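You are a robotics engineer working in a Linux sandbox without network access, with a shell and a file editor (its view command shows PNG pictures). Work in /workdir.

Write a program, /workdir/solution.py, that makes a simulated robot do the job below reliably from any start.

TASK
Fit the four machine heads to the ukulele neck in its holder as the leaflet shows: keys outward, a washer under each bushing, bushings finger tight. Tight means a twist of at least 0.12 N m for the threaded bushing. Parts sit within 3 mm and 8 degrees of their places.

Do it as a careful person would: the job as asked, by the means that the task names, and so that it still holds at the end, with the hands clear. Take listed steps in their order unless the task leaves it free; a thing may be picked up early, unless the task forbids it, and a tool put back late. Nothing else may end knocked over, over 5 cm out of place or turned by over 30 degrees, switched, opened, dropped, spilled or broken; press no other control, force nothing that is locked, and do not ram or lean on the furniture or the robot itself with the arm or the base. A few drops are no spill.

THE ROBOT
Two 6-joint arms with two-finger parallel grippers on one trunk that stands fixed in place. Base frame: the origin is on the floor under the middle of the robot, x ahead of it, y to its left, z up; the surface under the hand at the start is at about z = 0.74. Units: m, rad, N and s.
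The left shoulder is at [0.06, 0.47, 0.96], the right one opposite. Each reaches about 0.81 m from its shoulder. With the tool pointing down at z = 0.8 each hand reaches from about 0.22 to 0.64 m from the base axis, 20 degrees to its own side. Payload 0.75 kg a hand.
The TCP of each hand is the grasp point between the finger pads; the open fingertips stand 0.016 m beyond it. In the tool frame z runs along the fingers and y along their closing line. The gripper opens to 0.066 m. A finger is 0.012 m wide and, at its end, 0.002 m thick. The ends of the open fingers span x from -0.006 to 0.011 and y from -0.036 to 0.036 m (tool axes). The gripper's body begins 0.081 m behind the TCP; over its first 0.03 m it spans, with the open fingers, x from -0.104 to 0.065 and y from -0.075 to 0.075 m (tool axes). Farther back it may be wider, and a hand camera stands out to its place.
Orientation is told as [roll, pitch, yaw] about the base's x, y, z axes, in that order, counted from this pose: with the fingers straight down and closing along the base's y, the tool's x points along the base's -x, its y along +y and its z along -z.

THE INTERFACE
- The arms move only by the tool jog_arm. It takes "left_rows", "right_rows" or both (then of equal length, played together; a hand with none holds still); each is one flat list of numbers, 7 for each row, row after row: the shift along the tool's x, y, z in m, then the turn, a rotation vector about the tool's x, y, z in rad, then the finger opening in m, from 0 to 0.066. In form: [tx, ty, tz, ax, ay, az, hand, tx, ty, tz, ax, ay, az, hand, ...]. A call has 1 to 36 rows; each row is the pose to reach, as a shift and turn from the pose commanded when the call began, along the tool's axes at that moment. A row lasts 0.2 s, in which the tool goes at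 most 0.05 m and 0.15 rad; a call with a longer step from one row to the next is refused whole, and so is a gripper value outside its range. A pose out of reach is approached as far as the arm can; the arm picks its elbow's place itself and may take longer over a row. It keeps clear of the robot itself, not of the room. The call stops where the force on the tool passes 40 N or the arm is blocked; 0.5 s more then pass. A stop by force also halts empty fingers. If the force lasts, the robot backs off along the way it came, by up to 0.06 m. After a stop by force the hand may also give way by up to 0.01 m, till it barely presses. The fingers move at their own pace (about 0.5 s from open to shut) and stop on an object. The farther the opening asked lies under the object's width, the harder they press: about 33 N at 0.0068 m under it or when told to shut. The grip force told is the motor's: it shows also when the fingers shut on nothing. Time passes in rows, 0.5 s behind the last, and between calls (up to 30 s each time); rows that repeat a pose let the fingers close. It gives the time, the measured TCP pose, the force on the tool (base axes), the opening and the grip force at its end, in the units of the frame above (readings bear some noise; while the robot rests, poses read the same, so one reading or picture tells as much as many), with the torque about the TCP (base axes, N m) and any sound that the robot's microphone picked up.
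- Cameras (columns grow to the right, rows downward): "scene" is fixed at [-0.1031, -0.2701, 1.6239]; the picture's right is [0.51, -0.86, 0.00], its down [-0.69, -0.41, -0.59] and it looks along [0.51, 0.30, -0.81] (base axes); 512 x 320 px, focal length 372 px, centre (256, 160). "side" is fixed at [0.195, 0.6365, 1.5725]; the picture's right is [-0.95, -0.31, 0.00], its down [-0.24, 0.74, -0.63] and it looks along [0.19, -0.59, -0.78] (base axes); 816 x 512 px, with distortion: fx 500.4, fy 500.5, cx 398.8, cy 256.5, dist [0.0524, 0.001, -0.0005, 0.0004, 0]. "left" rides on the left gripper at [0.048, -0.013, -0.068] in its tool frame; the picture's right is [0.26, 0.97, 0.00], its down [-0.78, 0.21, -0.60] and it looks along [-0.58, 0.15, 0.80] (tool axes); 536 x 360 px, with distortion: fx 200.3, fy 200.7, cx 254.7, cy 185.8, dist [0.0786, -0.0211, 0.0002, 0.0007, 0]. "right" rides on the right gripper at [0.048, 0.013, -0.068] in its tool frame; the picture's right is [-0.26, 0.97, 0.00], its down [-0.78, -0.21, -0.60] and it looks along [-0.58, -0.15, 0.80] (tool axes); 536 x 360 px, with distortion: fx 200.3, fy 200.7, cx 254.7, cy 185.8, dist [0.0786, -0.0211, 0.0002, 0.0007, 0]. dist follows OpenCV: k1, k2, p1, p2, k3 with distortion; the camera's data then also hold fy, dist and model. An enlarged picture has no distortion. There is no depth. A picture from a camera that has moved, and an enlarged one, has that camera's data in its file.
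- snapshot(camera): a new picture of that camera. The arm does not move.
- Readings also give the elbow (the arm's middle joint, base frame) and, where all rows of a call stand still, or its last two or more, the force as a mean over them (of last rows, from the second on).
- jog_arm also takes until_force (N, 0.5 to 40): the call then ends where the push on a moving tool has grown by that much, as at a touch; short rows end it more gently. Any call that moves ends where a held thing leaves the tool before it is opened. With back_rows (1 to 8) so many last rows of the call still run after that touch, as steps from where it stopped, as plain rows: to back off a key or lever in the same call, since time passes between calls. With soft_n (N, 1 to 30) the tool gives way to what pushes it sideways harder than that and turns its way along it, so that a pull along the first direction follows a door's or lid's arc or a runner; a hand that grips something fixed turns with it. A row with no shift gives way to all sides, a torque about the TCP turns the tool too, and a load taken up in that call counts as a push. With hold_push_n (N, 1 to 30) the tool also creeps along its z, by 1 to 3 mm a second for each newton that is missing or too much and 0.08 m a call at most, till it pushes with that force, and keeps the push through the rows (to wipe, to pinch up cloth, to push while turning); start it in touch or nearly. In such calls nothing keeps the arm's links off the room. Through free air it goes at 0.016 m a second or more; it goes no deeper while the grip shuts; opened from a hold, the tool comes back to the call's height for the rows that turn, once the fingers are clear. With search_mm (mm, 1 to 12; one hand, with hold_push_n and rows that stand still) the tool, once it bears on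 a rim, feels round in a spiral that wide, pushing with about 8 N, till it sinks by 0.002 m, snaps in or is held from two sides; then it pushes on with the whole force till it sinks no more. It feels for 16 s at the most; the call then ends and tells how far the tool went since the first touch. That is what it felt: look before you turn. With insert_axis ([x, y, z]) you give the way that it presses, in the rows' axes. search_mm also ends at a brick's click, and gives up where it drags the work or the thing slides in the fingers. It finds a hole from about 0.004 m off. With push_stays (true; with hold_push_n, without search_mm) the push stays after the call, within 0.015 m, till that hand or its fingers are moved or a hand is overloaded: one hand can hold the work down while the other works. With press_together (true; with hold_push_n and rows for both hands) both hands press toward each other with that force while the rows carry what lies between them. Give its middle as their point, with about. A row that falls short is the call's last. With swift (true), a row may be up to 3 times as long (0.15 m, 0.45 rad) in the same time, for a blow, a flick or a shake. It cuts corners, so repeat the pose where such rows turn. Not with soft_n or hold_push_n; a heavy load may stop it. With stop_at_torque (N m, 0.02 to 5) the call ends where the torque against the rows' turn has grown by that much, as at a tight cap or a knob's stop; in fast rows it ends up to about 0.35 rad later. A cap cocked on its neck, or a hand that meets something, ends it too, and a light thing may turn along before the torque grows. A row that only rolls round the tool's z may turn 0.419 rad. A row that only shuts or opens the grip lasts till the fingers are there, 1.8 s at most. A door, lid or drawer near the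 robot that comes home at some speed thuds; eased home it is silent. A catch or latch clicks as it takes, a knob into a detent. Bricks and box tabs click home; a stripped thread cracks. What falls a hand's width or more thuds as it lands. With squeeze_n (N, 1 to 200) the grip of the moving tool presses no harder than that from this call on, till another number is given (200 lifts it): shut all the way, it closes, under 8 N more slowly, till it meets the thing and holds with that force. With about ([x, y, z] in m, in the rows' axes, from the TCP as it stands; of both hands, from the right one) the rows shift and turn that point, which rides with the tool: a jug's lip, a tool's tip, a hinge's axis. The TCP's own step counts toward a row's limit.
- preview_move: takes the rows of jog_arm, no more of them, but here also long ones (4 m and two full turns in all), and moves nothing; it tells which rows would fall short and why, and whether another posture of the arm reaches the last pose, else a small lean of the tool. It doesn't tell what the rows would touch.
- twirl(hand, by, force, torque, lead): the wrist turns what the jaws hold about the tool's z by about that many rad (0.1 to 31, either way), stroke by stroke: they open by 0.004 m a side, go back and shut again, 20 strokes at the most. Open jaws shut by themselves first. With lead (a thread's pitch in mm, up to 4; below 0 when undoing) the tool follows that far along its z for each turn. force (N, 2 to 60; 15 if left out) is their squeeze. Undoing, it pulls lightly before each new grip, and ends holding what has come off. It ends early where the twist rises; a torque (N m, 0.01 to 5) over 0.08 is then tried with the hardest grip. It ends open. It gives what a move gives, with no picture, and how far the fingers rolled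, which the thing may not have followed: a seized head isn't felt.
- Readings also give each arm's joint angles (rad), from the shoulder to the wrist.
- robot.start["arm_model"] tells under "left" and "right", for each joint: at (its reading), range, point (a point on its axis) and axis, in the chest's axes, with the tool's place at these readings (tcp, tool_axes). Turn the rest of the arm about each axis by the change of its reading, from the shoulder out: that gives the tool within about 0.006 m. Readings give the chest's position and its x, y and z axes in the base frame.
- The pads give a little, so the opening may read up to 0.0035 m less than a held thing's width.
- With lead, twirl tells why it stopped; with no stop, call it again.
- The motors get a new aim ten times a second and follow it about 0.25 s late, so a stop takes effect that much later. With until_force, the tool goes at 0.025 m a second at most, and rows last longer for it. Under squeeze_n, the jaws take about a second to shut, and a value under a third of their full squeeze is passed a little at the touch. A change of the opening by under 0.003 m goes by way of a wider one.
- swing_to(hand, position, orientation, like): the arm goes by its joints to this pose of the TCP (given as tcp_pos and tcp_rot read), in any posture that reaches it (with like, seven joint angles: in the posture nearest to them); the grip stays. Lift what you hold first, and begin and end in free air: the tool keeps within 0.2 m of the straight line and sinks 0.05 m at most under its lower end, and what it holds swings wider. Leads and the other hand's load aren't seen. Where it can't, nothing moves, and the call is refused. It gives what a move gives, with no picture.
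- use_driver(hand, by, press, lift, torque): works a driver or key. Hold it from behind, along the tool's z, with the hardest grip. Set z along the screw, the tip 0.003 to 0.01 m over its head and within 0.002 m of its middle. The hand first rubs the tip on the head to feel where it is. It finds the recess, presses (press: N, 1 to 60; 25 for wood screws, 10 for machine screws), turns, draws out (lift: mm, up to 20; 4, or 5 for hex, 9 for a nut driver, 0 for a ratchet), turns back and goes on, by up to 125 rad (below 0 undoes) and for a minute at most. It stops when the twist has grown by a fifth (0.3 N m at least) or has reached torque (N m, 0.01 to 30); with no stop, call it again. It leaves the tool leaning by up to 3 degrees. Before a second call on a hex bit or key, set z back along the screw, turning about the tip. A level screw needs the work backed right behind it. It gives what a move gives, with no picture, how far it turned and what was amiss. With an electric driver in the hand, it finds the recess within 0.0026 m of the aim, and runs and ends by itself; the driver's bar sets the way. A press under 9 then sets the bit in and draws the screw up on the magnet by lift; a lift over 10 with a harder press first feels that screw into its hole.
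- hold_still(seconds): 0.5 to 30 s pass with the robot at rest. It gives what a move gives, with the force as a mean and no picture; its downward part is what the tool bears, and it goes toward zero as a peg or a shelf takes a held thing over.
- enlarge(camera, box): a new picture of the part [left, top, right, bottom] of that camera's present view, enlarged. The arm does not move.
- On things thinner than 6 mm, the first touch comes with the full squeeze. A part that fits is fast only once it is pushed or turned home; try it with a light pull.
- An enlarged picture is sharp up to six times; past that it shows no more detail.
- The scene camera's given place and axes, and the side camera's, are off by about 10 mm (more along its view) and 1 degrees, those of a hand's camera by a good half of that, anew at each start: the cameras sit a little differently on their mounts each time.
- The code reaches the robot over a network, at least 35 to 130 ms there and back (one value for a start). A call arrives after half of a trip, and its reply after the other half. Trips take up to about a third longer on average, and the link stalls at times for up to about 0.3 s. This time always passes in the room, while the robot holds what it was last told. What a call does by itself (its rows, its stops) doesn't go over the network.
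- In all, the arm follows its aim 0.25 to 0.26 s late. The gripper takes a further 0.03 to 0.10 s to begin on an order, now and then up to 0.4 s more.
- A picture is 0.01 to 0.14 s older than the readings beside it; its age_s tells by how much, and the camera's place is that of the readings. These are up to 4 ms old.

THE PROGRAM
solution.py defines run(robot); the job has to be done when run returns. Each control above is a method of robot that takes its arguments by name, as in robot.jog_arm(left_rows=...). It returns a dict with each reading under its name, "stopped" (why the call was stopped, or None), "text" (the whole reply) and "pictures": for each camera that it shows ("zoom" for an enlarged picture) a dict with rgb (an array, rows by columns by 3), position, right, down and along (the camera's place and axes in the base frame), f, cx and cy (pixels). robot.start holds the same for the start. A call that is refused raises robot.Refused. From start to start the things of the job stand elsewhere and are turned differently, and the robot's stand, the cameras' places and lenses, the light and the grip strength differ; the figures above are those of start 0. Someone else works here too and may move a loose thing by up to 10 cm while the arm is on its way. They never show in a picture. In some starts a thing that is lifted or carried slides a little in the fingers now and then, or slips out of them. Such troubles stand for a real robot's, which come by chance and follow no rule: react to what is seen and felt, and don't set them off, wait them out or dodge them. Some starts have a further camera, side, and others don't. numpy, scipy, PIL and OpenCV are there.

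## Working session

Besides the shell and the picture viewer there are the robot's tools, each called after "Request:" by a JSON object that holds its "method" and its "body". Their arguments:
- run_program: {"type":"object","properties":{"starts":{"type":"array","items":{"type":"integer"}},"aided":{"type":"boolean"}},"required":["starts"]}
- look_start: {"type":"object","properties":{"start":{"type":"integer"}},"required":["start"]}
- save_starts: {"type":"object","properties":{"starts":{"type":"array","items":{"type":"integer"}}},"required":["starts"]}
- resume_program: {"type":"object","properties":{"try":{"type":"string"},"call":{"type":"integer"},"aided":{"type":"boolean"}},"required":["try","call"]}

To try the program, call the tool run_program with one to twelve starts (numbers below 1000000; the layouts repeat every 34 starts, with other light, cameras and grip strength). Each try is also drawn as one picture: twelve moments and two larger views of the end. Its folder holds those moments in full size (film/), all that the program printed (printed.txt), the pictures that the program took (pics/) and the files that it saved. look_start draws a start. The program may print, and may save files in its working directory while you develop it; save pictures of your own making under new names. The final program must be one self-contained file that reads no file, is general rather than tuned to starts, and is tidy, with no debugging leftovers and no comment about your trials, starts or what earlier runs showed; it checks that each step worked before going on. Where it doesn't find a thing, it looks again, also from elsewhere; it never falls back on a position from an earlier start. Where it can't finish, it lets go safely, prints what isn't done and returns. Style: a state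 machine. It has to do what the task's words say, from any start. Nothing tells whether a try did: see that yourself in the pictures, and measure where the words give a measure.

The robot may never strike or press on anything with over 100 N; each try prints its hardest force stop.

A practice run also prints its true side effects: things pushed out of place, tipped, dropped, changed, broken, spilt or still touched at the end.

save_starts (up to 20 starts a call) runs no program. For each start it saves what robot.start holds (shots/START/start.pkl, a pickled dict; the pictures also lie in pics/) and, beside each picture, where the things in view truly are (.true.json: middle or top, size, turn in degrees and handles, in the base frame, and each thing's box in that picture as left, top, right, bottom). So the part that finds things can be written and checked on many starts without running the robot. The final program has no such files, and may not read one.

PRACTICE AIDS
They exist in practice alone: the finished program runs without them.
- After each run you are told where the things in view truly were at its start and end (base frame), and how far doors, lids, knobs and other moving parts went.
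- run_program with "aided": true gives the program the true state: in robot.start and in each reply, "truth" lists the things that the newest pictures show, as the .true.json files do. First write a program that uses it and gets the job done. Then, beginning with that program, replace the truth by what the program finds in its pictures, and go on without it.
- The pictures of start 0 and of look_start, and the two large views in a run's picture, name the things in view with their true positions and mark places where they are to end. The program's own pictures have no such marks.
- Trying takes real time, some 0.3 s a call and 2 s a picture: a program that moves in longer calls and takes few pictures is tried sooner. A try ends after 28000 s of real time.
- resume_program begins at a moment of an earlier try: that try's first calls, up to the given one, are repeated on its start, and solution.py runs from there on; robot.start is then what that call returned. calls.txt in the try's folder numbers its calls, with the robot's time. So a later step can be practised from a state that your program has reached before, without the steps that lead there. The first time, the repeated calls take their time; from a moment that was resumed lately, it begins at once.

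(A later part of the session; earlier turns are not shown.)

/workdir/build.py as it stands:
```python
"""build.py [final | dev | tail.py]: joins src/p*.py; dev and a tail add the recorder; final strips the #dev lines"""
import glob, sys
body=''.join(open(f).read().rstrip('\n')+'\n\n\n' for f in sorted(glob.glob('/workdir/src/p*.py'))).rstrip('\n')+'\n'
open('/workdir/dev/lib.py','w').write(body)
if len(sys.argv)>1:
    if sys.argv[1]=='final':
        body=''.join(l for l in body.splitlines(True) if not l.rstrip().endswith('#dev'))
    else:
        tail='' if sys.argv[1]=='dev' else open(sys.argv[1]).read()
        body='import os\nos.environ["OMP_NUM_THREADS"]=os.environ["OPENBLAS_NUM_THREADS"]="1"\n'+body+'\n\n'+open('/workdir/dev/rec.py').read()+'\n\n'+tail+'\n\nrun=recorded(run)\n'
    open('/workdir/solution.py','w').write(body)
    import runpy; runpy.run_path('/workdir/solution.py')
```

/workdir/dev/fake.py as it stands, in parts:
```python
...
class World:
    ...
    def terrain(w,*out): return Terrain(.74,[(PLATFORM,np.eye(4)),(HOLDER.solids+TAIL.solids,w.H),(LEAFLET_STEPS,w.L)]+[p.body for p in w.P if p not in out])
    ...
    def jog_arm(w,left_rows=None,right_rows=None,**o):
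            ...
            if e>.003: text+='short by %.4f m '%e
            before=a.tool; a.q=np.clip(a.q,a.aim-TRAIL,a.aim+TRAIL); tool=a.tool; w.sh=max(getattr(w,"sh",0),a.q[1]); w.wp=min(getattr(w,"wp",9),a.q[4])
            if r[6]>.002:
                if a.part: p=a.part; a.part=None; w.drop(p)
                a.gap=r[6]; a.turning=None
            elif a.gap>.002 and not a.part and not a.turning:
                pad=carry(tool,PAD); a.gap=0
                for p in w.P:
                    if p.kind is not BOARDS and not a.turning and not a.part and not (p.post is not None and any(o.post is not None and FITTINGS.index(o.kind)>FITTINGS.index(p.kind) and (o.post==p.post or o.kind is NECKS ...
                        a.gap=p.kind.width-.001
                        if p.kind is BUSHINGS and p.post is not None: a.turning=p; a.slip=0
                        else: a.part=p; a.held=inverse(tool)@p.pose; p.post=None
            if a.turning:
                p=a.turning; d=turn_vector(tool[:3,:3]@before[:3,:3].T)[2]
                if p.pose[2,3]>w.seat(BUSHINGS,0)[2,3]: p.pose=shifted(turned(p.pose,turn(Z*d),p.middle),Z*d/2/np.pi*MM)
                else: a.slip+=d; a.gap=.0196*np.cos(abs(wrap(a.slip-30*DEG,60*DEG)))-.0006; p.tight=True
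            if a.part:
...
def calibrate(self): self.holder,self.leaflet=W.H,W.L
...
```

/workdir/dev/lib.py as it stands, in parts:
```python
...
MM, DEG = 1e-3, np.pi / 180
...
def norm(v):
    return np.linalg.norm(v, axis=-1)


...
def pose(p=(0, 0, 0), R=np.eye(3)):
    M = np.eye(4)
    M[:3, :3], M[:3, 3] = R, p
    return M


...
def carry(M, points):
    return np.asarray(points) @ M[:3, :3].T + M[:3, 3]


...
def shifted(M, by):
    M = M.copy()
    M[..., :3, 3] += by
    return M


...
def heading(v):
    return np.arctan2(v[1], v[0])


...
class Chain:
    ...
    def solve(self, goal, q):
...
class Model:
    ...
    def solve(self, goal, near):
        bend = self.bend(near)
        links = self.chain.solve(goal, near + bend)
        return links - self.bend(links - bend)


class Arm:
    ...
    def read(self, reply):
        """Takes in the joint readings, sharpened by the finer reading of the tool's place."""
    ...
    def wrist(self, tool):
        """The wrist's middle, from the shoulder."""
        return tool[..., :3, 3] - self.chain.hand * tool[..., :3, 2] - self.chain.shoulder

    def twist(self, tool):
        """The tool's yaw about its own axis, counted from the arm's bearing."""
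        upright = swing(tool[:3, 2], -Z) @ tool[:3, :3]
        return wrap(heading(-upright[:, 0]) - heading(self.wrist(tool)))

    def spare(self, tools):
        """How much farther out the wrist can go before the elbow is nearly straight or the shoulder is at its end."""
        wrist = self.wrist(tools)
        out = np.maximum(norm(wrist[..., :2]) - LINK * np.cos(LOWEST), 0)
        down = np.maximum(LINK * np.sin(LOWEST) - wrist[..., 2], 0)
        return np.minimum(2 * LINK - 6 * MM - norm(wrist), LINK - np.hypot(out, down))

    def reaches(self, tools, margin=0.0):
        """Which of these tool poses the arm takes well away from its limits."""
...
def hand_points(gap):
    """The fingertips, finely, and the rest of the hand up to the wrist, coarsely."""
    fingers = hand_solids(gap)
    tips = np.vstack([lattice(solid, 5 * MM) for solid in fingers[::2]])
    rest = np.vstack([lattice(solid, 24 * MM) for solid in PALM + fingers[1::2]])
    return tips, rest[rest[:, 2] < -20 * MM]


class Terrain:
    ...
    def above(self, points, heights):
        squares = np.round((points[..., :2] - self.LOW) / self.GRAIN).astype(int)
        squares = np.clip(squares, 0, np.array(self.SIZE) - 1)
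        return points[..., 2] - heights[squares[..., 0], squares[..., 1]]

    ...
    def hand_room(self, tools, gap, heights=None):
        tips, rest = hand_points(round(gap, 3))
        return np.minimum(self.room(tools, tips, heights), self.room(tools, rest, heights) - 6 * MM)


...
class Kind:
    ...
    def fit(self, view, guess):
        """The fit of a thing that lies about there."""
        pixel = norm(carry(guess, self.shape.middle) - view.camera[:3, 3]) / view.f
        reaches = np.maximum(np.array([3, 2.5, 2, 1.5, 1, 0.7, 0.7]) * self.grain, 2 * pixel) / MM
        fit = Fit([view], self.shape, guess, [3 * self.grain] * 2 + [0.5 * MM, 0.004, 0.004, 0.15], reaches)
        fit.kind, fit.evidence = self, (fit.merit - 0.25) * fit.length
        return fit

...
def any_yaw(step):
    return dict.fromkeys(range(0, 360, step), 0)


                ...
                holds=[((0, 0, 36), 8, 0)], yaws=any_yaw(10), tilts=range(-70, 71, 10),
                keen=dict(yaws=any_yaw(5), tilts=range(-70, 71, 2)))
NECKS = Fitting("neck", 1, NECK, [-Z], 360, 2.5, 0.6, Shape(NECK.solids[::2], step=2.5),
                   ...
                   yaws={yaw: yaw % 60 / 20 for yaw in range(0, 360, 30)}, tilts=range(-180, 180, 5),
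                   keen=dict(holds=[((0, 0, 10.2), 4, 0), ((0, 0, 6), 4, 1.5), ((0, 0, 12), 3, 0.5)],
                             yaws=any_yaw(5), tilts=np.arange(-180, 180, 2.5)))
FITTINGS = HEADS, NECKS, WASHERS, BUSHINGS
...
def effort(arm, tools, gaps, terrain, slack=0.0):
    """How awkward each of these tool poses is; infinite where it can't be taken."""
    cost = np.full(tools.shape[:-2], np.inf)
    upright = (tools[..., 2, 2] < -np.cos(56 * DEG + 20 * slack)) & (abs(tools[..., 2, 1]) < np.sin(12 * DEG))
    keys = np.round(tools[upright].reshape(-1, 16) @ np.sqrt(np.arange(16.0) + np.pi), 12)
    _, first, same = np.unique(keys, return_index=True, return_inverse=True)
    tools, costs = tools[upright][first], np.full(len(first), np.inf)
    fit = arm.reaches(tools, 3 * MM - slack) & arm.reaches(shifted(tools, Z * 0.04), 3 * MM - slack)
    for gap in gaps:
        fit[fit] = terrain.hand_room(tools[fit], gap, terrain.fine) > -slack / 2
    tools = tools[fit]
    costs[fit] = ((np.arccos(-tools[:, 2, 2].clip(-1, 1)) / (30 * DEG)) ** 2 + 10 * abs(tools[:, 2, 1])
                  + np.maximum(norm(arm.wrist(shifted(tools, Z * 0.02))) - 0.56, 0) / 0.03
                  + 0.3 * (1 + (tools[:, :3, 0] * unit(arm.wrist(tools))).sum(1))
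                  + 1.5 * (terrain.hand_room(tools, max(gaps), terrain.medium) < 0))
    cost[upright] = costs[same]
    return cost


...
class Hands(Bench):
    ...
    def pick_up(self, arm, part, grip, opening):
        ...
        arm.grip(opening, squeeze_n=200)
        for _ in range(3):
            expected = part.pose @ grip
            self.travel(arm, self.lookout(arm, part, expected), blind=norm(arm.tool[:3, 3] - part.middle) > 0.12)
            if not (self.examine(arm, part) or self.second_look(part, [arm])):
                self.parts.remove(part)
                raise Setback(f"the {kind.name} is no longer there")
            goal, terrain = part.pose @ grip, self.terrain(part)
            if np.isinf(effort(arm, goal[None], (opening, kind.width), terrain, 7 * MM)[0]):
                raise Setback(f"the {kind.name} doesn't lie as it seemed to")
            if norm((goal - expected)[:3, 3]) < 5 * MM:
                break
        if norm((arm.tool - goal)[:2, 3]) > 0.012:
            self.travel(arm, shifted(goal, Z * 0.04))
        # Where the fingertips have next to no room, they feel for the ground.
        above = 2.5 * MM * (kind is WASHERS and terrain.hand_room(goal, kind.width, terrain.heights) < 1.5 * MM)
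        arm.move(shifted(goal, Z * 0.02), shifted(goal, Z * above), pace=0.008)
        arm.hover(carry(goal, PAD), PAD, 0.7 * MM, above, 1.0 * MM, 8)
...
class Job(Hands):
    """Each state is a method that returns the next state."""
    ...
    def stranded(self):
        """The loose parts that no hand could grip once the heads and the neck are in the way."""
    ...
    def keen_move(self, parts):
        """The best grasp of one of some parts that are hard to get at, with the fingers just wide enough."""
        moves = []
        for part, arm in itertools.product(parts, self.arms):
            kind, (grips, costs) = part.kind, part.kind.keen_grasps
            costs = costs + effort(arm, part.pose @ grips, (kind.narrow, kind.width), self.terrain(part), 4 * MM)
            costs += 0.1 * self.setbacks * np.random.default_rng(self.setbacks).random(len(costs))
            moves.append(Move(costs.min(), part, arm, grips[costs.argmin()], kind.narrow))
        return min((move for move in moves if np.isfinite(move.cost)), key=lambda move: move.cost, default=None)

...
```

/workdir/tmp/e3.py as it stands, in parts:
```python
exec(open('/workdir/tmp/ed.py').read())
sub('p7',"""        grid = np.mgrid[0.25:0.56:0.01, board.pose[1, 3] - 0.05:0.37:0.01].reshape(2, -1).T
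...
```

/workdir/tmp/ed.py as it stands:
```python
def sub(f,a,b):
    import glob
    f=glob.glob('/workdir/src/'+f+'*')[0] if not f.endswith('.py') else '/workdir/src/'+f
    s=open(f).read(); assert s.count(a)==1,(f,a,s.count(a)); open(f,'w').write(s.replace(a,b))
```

```bash
cd /workdir; cat > tmp/b6.py <<'E'
import sys; sys.argv=sys.argv[:1]
exec(open('/workdir/dev/fake.py').read().split("A=sys.argv[1:]")[0])
_log=open('/dev/null','w')
for s in (12,17,19,3,16):
    W=_rec=World(s,0); J=Job(W); J.calibrate(); J.parts=list(W.P)
    print('==',s,'holder',(W.H[:3,3]*1000).round(),'leaflet',(W.L[:3,3]*1000).round(),heading(W.L[:,0])/DEG)
    for p in J.stranded():
        print(p.kind.name,(p.middle*1000).round(),'keen',J.keen_move([p]) is not None)
        T=J.terrain(p); grips,_=p.kind.keen_grasps; tools=p.pose@grips
        up=(tools[:,2,2]<-np.cos(62*DEG))&(abs(tools[:,2,1])<.2); tools=tools[up]
        for a in J.arms:
            sp=a.spare(tools); ok=a.reaches(tools,-0.004)&a.reaches(shifted(tools,Z*.04),-0.004)
            tt=tools[ok]
            if not len(tt): print('  ',a.side,'none'); continue
            room=np.minimum(T.hand_room(tt,p.kind.narrow,T.fine),T.hand_room(tt,p.kind.width,T.fine)); sp=sp[ok]
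            tips,rest=hand_points(round(p.kind.narrow,3))
            for k in np.argsort(-np.minimum(room*1000+2,(sp*1000-5)))[:4]:
                M=tt[k]; q=a.chain.solve(M,np.array([.7,1.1,.7,0,.6,a.twist(M)])); pts=carry(M,rest); j=T.above(pts,T.fine).argmin()
                print('  ',a.side,'tilt %.0f twist %.0f spare %.1f room %.1f tips %.1f'%(np.arcsin(-M[2,0])/DEG,a.twist(M)/DEG,sp[k]*1000,room[k]*1000,T.room(M,tips,T.fine)*1000),q.round(2),(rest[j]*1000).round(),(pts[j]*1000).round())
E
python3 tmp/b6.py
```

```text
== 12 holder [499. 130. 740.] leaflet [643. 263. 740.] -80.73
machine head [618.  -2. 765.] keen False
   left none
   right tilt 54 twist 0 spare 2.8 room 4.9 tips 27.3 [ 0.68  1.15  0.85  0.01  0.19 -0.02] [ 67.   8. -64.] [554. -62. 767.]
   right tilt -52 twist 174 spare 2.0 room -11.6 tips 27.2 [ 0.7   1.16  0.84 -0.35  0.25  3.55] [-112.  -10.  -93.] [503. -84. 747.]
   right tilt 54 twist -6 spare 2.1 room -18.5 tips 27.3 [ 0.7   1.16  0.84 -0.42  0.22  0.47] [ 67.  -8. -82.] [547. -77. 778.]
== 17 holder [507.  70. 740.] leaflet [660. 145. 740.] -87.0
bushing [614.  18. 747.] keen False
   left tilt 42 twist 4 spare 3.7 room -4.1 tips 0.1 [ 0.7   1.15  0.83 -0.11  0.43  0.15] [ 67. -25. -64.] [519.  56. 766.]
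   left tilt 42 twist -2 spare 3.9 room -4.1 tips -2.3 [ 0.68  1.15  0.83  0.06  0.43 -0.09] [ 67. -25. -64.] [523.  64. 766.]
   left tilt 42 twist -8 spare 2.8 room -4.1 tips -2.3 [ 0.66  1.15  0.82  0.23  0.45 -0.32] [ 67. -25. -64.] [527.  72. 766.]
   left tilt 42 twist 10 spare 2.3 room -4.1 tips 0.1 [ 0.72  1.16  0.81 -0.27  0.46  0.38] [ 67. -25. -64.] [516.  47. 766.]
   right none
== 19 holder [504.  67. 740.] leaflet [676.  74. 740.] -90.28
bushing [622.  28. 747.] keen False
   left tilt 42 twist 1 spare 3.8 room -4.1 tips 4.7 [ 0.67  1.15  0.83 -0.04  0.43  0.06] [ 67. -25. -64.] [528.  68. 766.]
   left tilt 42 twist 8 spare 2.9 room -4.1 tips 6.4 [ 0.69  1.15  0.82 -0.21  0.44  0.29] [ 67. -25. -64.] [525.  59. 766.]
   left tilt 42 twist -5 spare 3.5 room -4.1 tips 4.7 [ 0.65  1.15  0.82  0.13  0.43 -0.18] [ 67. -25. -64.] [532.  76. 766.]
   left tilt 42 twist 1 spare 2.2 room -6.7 tips 3.9 [ 0.67  1.16  0.82 -0.04  0.43  0.06] [ 67. -25. -64.] [529.  67. 763.]
   right none
== 3 holder [457.  62. 740.] leaflet [646.  87. 740.] -98.93
== 16 holder [508. -23. 740.] leaflet [679.  89. 740.] -92.67
bushing [ 742. -261.  747.] keen True
   left none
   right tilt 47 twist -3 spare 12.5 room 6.3 tips 6.3 [ 0.31  1.11  0.96 -0.14  0.25  0.16] [ 67. -25. -64.] [ 652. -311.  757.]
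   right tilt 47 twist 4 spare 12.4 room 6.3 tips 6.3 [ 0.28  1.11  0.96  0.19  0.25 -0.23] [ 67. -25. -64.] [ 657. -319.  757.]
   right tilt 47 twist -9 spare 11.3 room 6.3 tips 6.3 [ 0.33  1.11  0.95 -0.42  0.28  0.51] [ 67. -25. -64.] [ 648. -303.  757.]
   right tilt 50 twist -15 spare 11.1 room 6.2 tips 6.2 [ 0.36  1.11  0.97 -0.8   0.29  0.95] [ 67. -25. -64.] [ 645. -295.  753.]
```

```bash
cd /workdir; cat > tmp/e4.py <<'E'
exec(open('/workdir/tmp/ed.py').read())
sub('p6','''    """How awkward each of these tool poses is; infinite where it can't be taken."""
''','''    """How awkward each of these tool poses is; infinite where it can't be taken. Slack cuts into the margins."""
''')
sub('p6','''    for gap in gaps:
        fit[fit] = terrain.hand_room(tools[fit], gap, terrain.fine) > -slack / 2
    tools = tools[fit]
    costs[fit] = ((np.arccos(-tools[:, 2, 2].clip(-1, 1)) / (30 * DEG)) ** 2 + 10 * abs(tools[:, 2, 1])
                  + np.maximum(norm(arm.wrist(shifted(tools, Z * 0.02))) - 0.56, 0) / 0.03
''','''    room = np.zeros(len(tools))
    for gap in gaps:
        room[fit] = np.minimum(room[fit], terrain.hand_room(tools[fit], gap, terrain.fine))
        fit &= room >= -slack / 2
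    tools = tools[fit]
    costs[fit] = ((np.arccos(-tools[:, 2, 2].clip(-1, 1)) / (30 * DEG)) ** 2 + 10 * abs(tools[:, 2, 1])
                  + np.maximum(0.04 - arm.spare(shifted(tools, Z * 0.02)), 0) / 0.03
                  + sum(~arm.reaches(tools, margin * MM) for margin in (2, 0, -2, -4)) - room[fit] / MM
''')
sub('p6',"keen=dict(yaws=any_yaw(5), tilts=range(-70, 71, 2)))","keen=dict(holds=[((0, 0, 36), 8, 0), ((0, 0, 40), 4, 1.5)], yaws=any_yaw(5), tilts=range(-70, 71, 2)))")
sub('p6',"((0, 0, 12), 3, 0.5)],","((0, 0, 12), 3, 0.5), ((0, 0, 12.5), 1, 2)],")
sub('p6',"tilts=np.arange(-180, 180, 2.5)))","tilts=range(-180, 180, 2)))")
sub('p8',"self.terrain(part), 4 * MM)","self.terrain(part), 8 * MM)")
sub('p8',"""            if np.isinf(effort(arm, goal[None], (opening, kind.width), terrain, 7 * MM)[0]):
""","""            planned, needed = effort(arm, np.array([expected, goal]), (opening, kind.width), terrain, 11 * MM)
            if np.isinf(needed) or needed > min(planned, 20) + 3.5:
""")
E
python3 tmp/e4.py; python3 build.py; (python3 dev/fake.py 12 17 1 > tmp/fa.txt 2>&1 &  python3 dev/fake.py 19 7 15 > tmp/fb.txt 2>&1; wait); cat tmp/fa.txt tmp/fb.txt | uniq | cut -c1-260; grep -h KEEN tmp/fake1[279].txt | cut -c1-150; grep -h -B6 HIT tmp/fake1.txt | grep -v hover | cut -c1-170 | head -30
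```

```text
== 12
Pick: the fingers missed the machine head.
Not done - machine head: 4 not fitted; neck: 1 not fitted; washer: 4 not fitted; bushing: 4 not fitted.
   sh 1.138 wp 0.30 calls 514 pics 260 sim 726 cpu 18 fitted 0 tight 0 relays 0 maxcost 8.1 spanner [] hits {}
== 17
Pick: the fingers missed the bushing.
Choose: no bushing can be taken to its place.
Not done - bushing: 1 not fitted.
   sh 1.141 wp 0.44 calls 1020 pics 309 sim 1561 cpu 37 fitted 12 tight 3 relays 4 maxcost 12.1 spanner [('l', '25'), ('l', '14'), ('l', '14')] hits {}
== 1
Done: all parts are fitted and the bushings are tight.
   sh 1.109 wp 0.34 calls 1034 pics 227 sim 1708 cpu 29 fitted 13 tight 4 relays 6 maxcost 13.7 spanner [('l', '25'), ('l', '14'), ('l', '14'), ('l', '5')] hits {268: np.float64(-4.4)}
== 19
Pick: the fingers missed the bushing.
Choose: no bushing can be taken to its place.
Not done - bushing: 1 not fitted.
   sh 1.160 wp 0.46 calls 1021 pics 308 sim 1549 cpu 37 fitted 12 tight 3 relays 4 maxcost 11.7 spanner [('l', '25'), ('l', '14'), ('l', '14')] hits {}
== 7
Done: all parts are fitted and the bushings are tight.
   sh 1.106 wp 0.37 calls 1005 pics 220 sim 1649 cpu 32 fitted 13 tight 4 relays 4 maxcost 7.0 spanner [('l', '5'), ('l', '0'), ('l', '0'), ('l', '0')] hits {}
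== 15
Done: all parts are fitted and the bushings are tight.
   sh 1.066 wp 0.49 calls 1000 pics 214 sim 1673 cpu 31 fitted 13 tight 4 relays 5 maxcost 34.4 spanner [('l', '25'), ('l', '14'), ('l', '14'), ('l', '5')] hits {}
[45] PLAN machine head right post None cost 7.7 from [617.85  -1.96 764.98] lean 0 tilt 50 KEEN
[114] PLAN machine head right post None cost 7.7 from [617.95  -2.09 764.97] lean 0 tilt 50 KEEN
[175] PLAN machine head right post None cost 7.7 from [617.89  -2.1  765.08] lean 0 tilt 50 KEEN
[244] PLAN machine head right post None cost 7.9 from [617.95  -1.94 764.99] lean 0 tilt 50 KEEN
[305] PLAN machine head right post None cost 7.7 from [617.87  -1.91 764.94] lean 0 tilt 50 KEEN
[374] PLAN machine head right post None cost 7.7 from [618.08  -2.17 764.81] lean 0 tilt 50 KEEN
[435] PLAN machine head right post None cost 7.7 from [617.91  -2.14 764.97] lean 0 tilt 50 KEEN
[504] PLAN machine head right post None cost 8.1 from [617.98  -2.11 764.88] lean 0 tilt 50 KEEN
[53] PLAN bushing left post None cost 9.9 from [614.04  17.93 746.63] lean 0 tilt 42 KEEN
[43] PLAN bushing left post None cost 8.9 from [621.84  27.91 746.85] lean 0 tilt 40 KEEN
[260] STATE CHOOSE time 323.20000000000005 cpu 66
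[260] PLAN washer left post 2 cost 6.5 from [ 324.09 -146.97  758.79] lean 0 tilt 40 to [530. 104. 788.] lean 0
[260] STATE PICK time 323.20000000000005 cpu 66
[263] examine washer merit 0.80 len 167 lean 0 [ 324.09 -146.97  758.79] [-0.    0.01 -0.03] mm [0. 0. 0.] deg 
[268] ** HIT left -4.427898254489415 [ 0.32 -0.14  0.77]
[268] ** HIT left -4.427898254489415 [ 0.32 -0.14  0.77]
```

```bash
cd /workdir; sed -i 's/-pad).min()<.005:/-pad).min()<.0075:/' dev/fake.py; (python3 dev/fake.py 12 17 > tmp/fa.txt 2>&1 &  python3 dev/fake.py 19 16 > tmp/fb.txt 2>&1; wait); cat tmp/fa.txt tmp/fb.txt | uniq | cut -c1-260; grep -h -A3 KEEN tmp/fake1[2679].txt | grep PLAN | cut -c1-150;  grep -h -E "PLAN" tmp/fake12.txt | head -8 | cut -c1-150
```

```text
== 12
Done: all parts are fitted and the bushings are tight.
   sh 1.137 wp 0.30 calls 1018 pics 220 sim 1685 cpu 34 fitted 13 tight 4 relays 6 maxcost 17.8 spanner [('l', '10'), ('l', '5'), ('l', '5'), ('l', '0')] hits {}
== 17
Pick: the bushing isn't seen in the fingers.
Choose: no bushing can be taken to its place.
Not done - bushing: 1 not fitted.
   sh 1.141 wp 0.44 calls 1026 pics 311 sim 1568 cpu 38 fitted 12 tight 3 relays 4 maxcost 12.1 spanner [('l', '25'), ('l', '14'), ('l', '14')] hits {}
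== 19
Done: all parts are fitted and the bushings are tight.
   sh 1.160 wp 0.46 calls 1005 pics 217 sim 1666 cpu 31 fitted 13 tight 4 relays 5 maxcost 11.1 spanner [('l', '25'), ('l', '14'), ('l', '14'), ('l', '5')] hits {}
== 16
Done: all parts are fitted and the bushings are tight.
   sh 1.121 wp 0.34 calls 937 pics 207 sim 1730 cpu 28 fitted 13 tight 4 relays 1 maxcost 9.8 spanner [('l', '35'), ('r', '25'), ('l', '25'), ('r', '14')] hits {}
[45] PLAN machine head right post None cost 7.7 from [617.85  -1.96 764.98] lean 0 tilt 50 KEEN
[47] PLAN bushing right post None cost 3.9 from [ 741.94 -261.2   746.76] lean 0 tilt 44 KEEN
[53] PLAN bushing left post None cost 9.9 from [614.04  17.93 746.63] lean 0 tilt 42 KEEN
[43] PLAN bushing left post None cost 8.9 from [621.84  27.91 746.85] lean 0 tilt 40 KEEN
[45] PLAN machine head right post None cost 7.7 from [617.85  -1.96 764.98] lean 0 tilt 50 KEEN
[53] PLAN machine head right post None cost 17.8 held to [ 529.1  -166.49  740.  ] lean 0
[62] PLAN machine head left post 0 cost 1.8 from [483.86 -12.01 764.98] lean 0 tilt 20 to [522.5  103.65 758.  ] lean 0
[70] PLAN machine head left post 0 cost 1.2 held to [522.5  103.65 758.  ] lean 0
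[82] PLAN machine head right post None cost 6.3 from [ 450.87 -109.94  765.07] lean 0 tilt 10 to [452.3   -9.69 740.  ] lean 0
[90] PLAN machine head right post None cost 5.9 held to [452.3   -9.69 740.  ] lean 0
[98] PLAN machine head left post 2 cost 1.3 from [469.1   -9.69 765.  ] lean 0 tilt 10 to [521.7  157.65 758.  ] lean 0
[106] PLAN machine head left post 2 cost 0.2 held to [521.7  157.65 758.  ] lean 0
```

```bash
cd /workdir; grep -v hover tmp/fake17.txt | grep -A22 KEEN | cut -c1-170 | head -40
```

```text
[53] PLAN bushing left post None cost 9.9 from [614.04  17.93 746.63] lean 0 tilt 42 KEEN
[53] STATE PICK time 75.80000000000001 cpu 38
[57] examine bushing merit 0.80 len 278 lean 0 [614.04  17.93 746.63] [-0.22 -0.06  0.32] mm [0. 0. 0.] deg [(0, 0.8), (0, 0.8)]
[60] gap 0.016 [-0. -0.  0.] mm [0. 0. 0.] deg
[62] inhand bushing merit 0.10 0.016 [0. 0. 0.] mm [0. 0. 0.] deg
[62] SETBACK the bushing isn't seen in the fingers
[62] STATE RECOVER time 91.20000000000002 cpu 39
[64] inhand bushing merit 0.10 0.016 [0. 0. 0.] mm [0. 0. 0.] deg
[68] STATE CHOOSE time 100.00000000000001 cpu 39
[68] PLAN machine head right post 0 cost 6.9 from [ 444.84 -209.95  765.  ] lean 0 tilt 40 to [530.  43. 758.] lean 0
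[68] STATE PICK time 100.00000000000001 cpu 39
[72] examine machine head merit 0.80 len 954 lean 0 [ 444.84 -209.95  765.  ] [ 0.05 -0.24 -0.13] mm [0. 0. 0.] deg 
[75] gap 0.008900000000000002 [ 0.  0. -0.] mm [ 0. -0.  0.] deg
[77] inhand machine head merit 0.80 0.008900000000000002 [-0.09  0.09  0.29] mm [-0. -0. -0.] deg
[77] STATE CHOOSE time 117.80000000000003 cpu 39
[77] PLAN machine head right post 0 cost 4.4 held to [530.  43. 758.] lean 0
[77] STATE PLACE time 117.80000000000003 cpu 39
[80] inhand machine head merit 0.80 0.008900000000000002 [ 0.03 -0.2  -0.03] mm [ 0. -0. -0.] deg
[81] base merit 0.80 len 0.74 [-0.01  0.01 -0.18] mm [0. 0. 0.] deg
[86] SUNK machine head right 0 0 tilt 40 [-0.23 -0.3   9.37] [-0.4  -0.42 -0.23] in
[86] release [-0.4  -0.42 -0.23]
[89] base merit 0.80 len 0.75 [0.05 0.04 0.1 ] mm [0. 0. 0.] deg
[89] fitted machine head 0 merit 0.80 [ 0.01  0.13 -0.13] lean 0.0 yaw -0.0
```

```bash
cd /workdir && ls && wc -l src/* && ls runs | tail -15 && cat build.py
```

```text
build.py
dev
pics
runs
shots
solution.py
src
src_ctx4
src_ctx5
src_ctx7
src_ctx8
start0
tmp
   103 src/p1_geometry.py
   119 src/p2_shapes.py
    85 src/p2b_things.py
   220 src/p3_vision.py
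   312 src/p4_arm.py
   162 src/p5_bench.py
   192 src/p6_parts.py
   299 src/p7_bench.py
   567 src/p8_job.py
  2059 total
033_start18
033_start5
033_start8
034_start69
034_start70
034_start71
034_start72
034_start73
034_start76
034_start78
034_start80
034_start83
034_start84
034_start85
034_start87
"""build.py [final | dev | tail.py]: joins src/p*.py; dev and a tail add the recorder; final strips the #dev lines"""
import glob, sys
body=''.join(open(f).read().rstrip('\n')+'\n\n\n' for f in sorted(glob.glob('/workdir/src/p*.py'))).rstrip('\n')+'\n'
open('/workdir/dev/lib.py','w').write(body)
if len(sys.argv)>1:
    if sys.argv[1]=='final':
        body=''.join(l for l in body.splitlines(True) if not l.rstrip().endswith('#dev'))
    else:
        tail='' if sys.argv[1]=='dev' else open(sys.argv[1]).read()
        body='import os\nos.environ["OMP_NUM_THREADS"]=os.environ["OPENBLAS_NUM_THREADS"]="1"\n'+body+'\n\n'+open('/workdir/dev/rec.py').read()+'\n\n'+tail+'\n\nrun=recorded(run)\n'
    open('/workdir/solution.py','w').write(body)
    import runpy; runpy.run_path('/workdir/solution.py')
```

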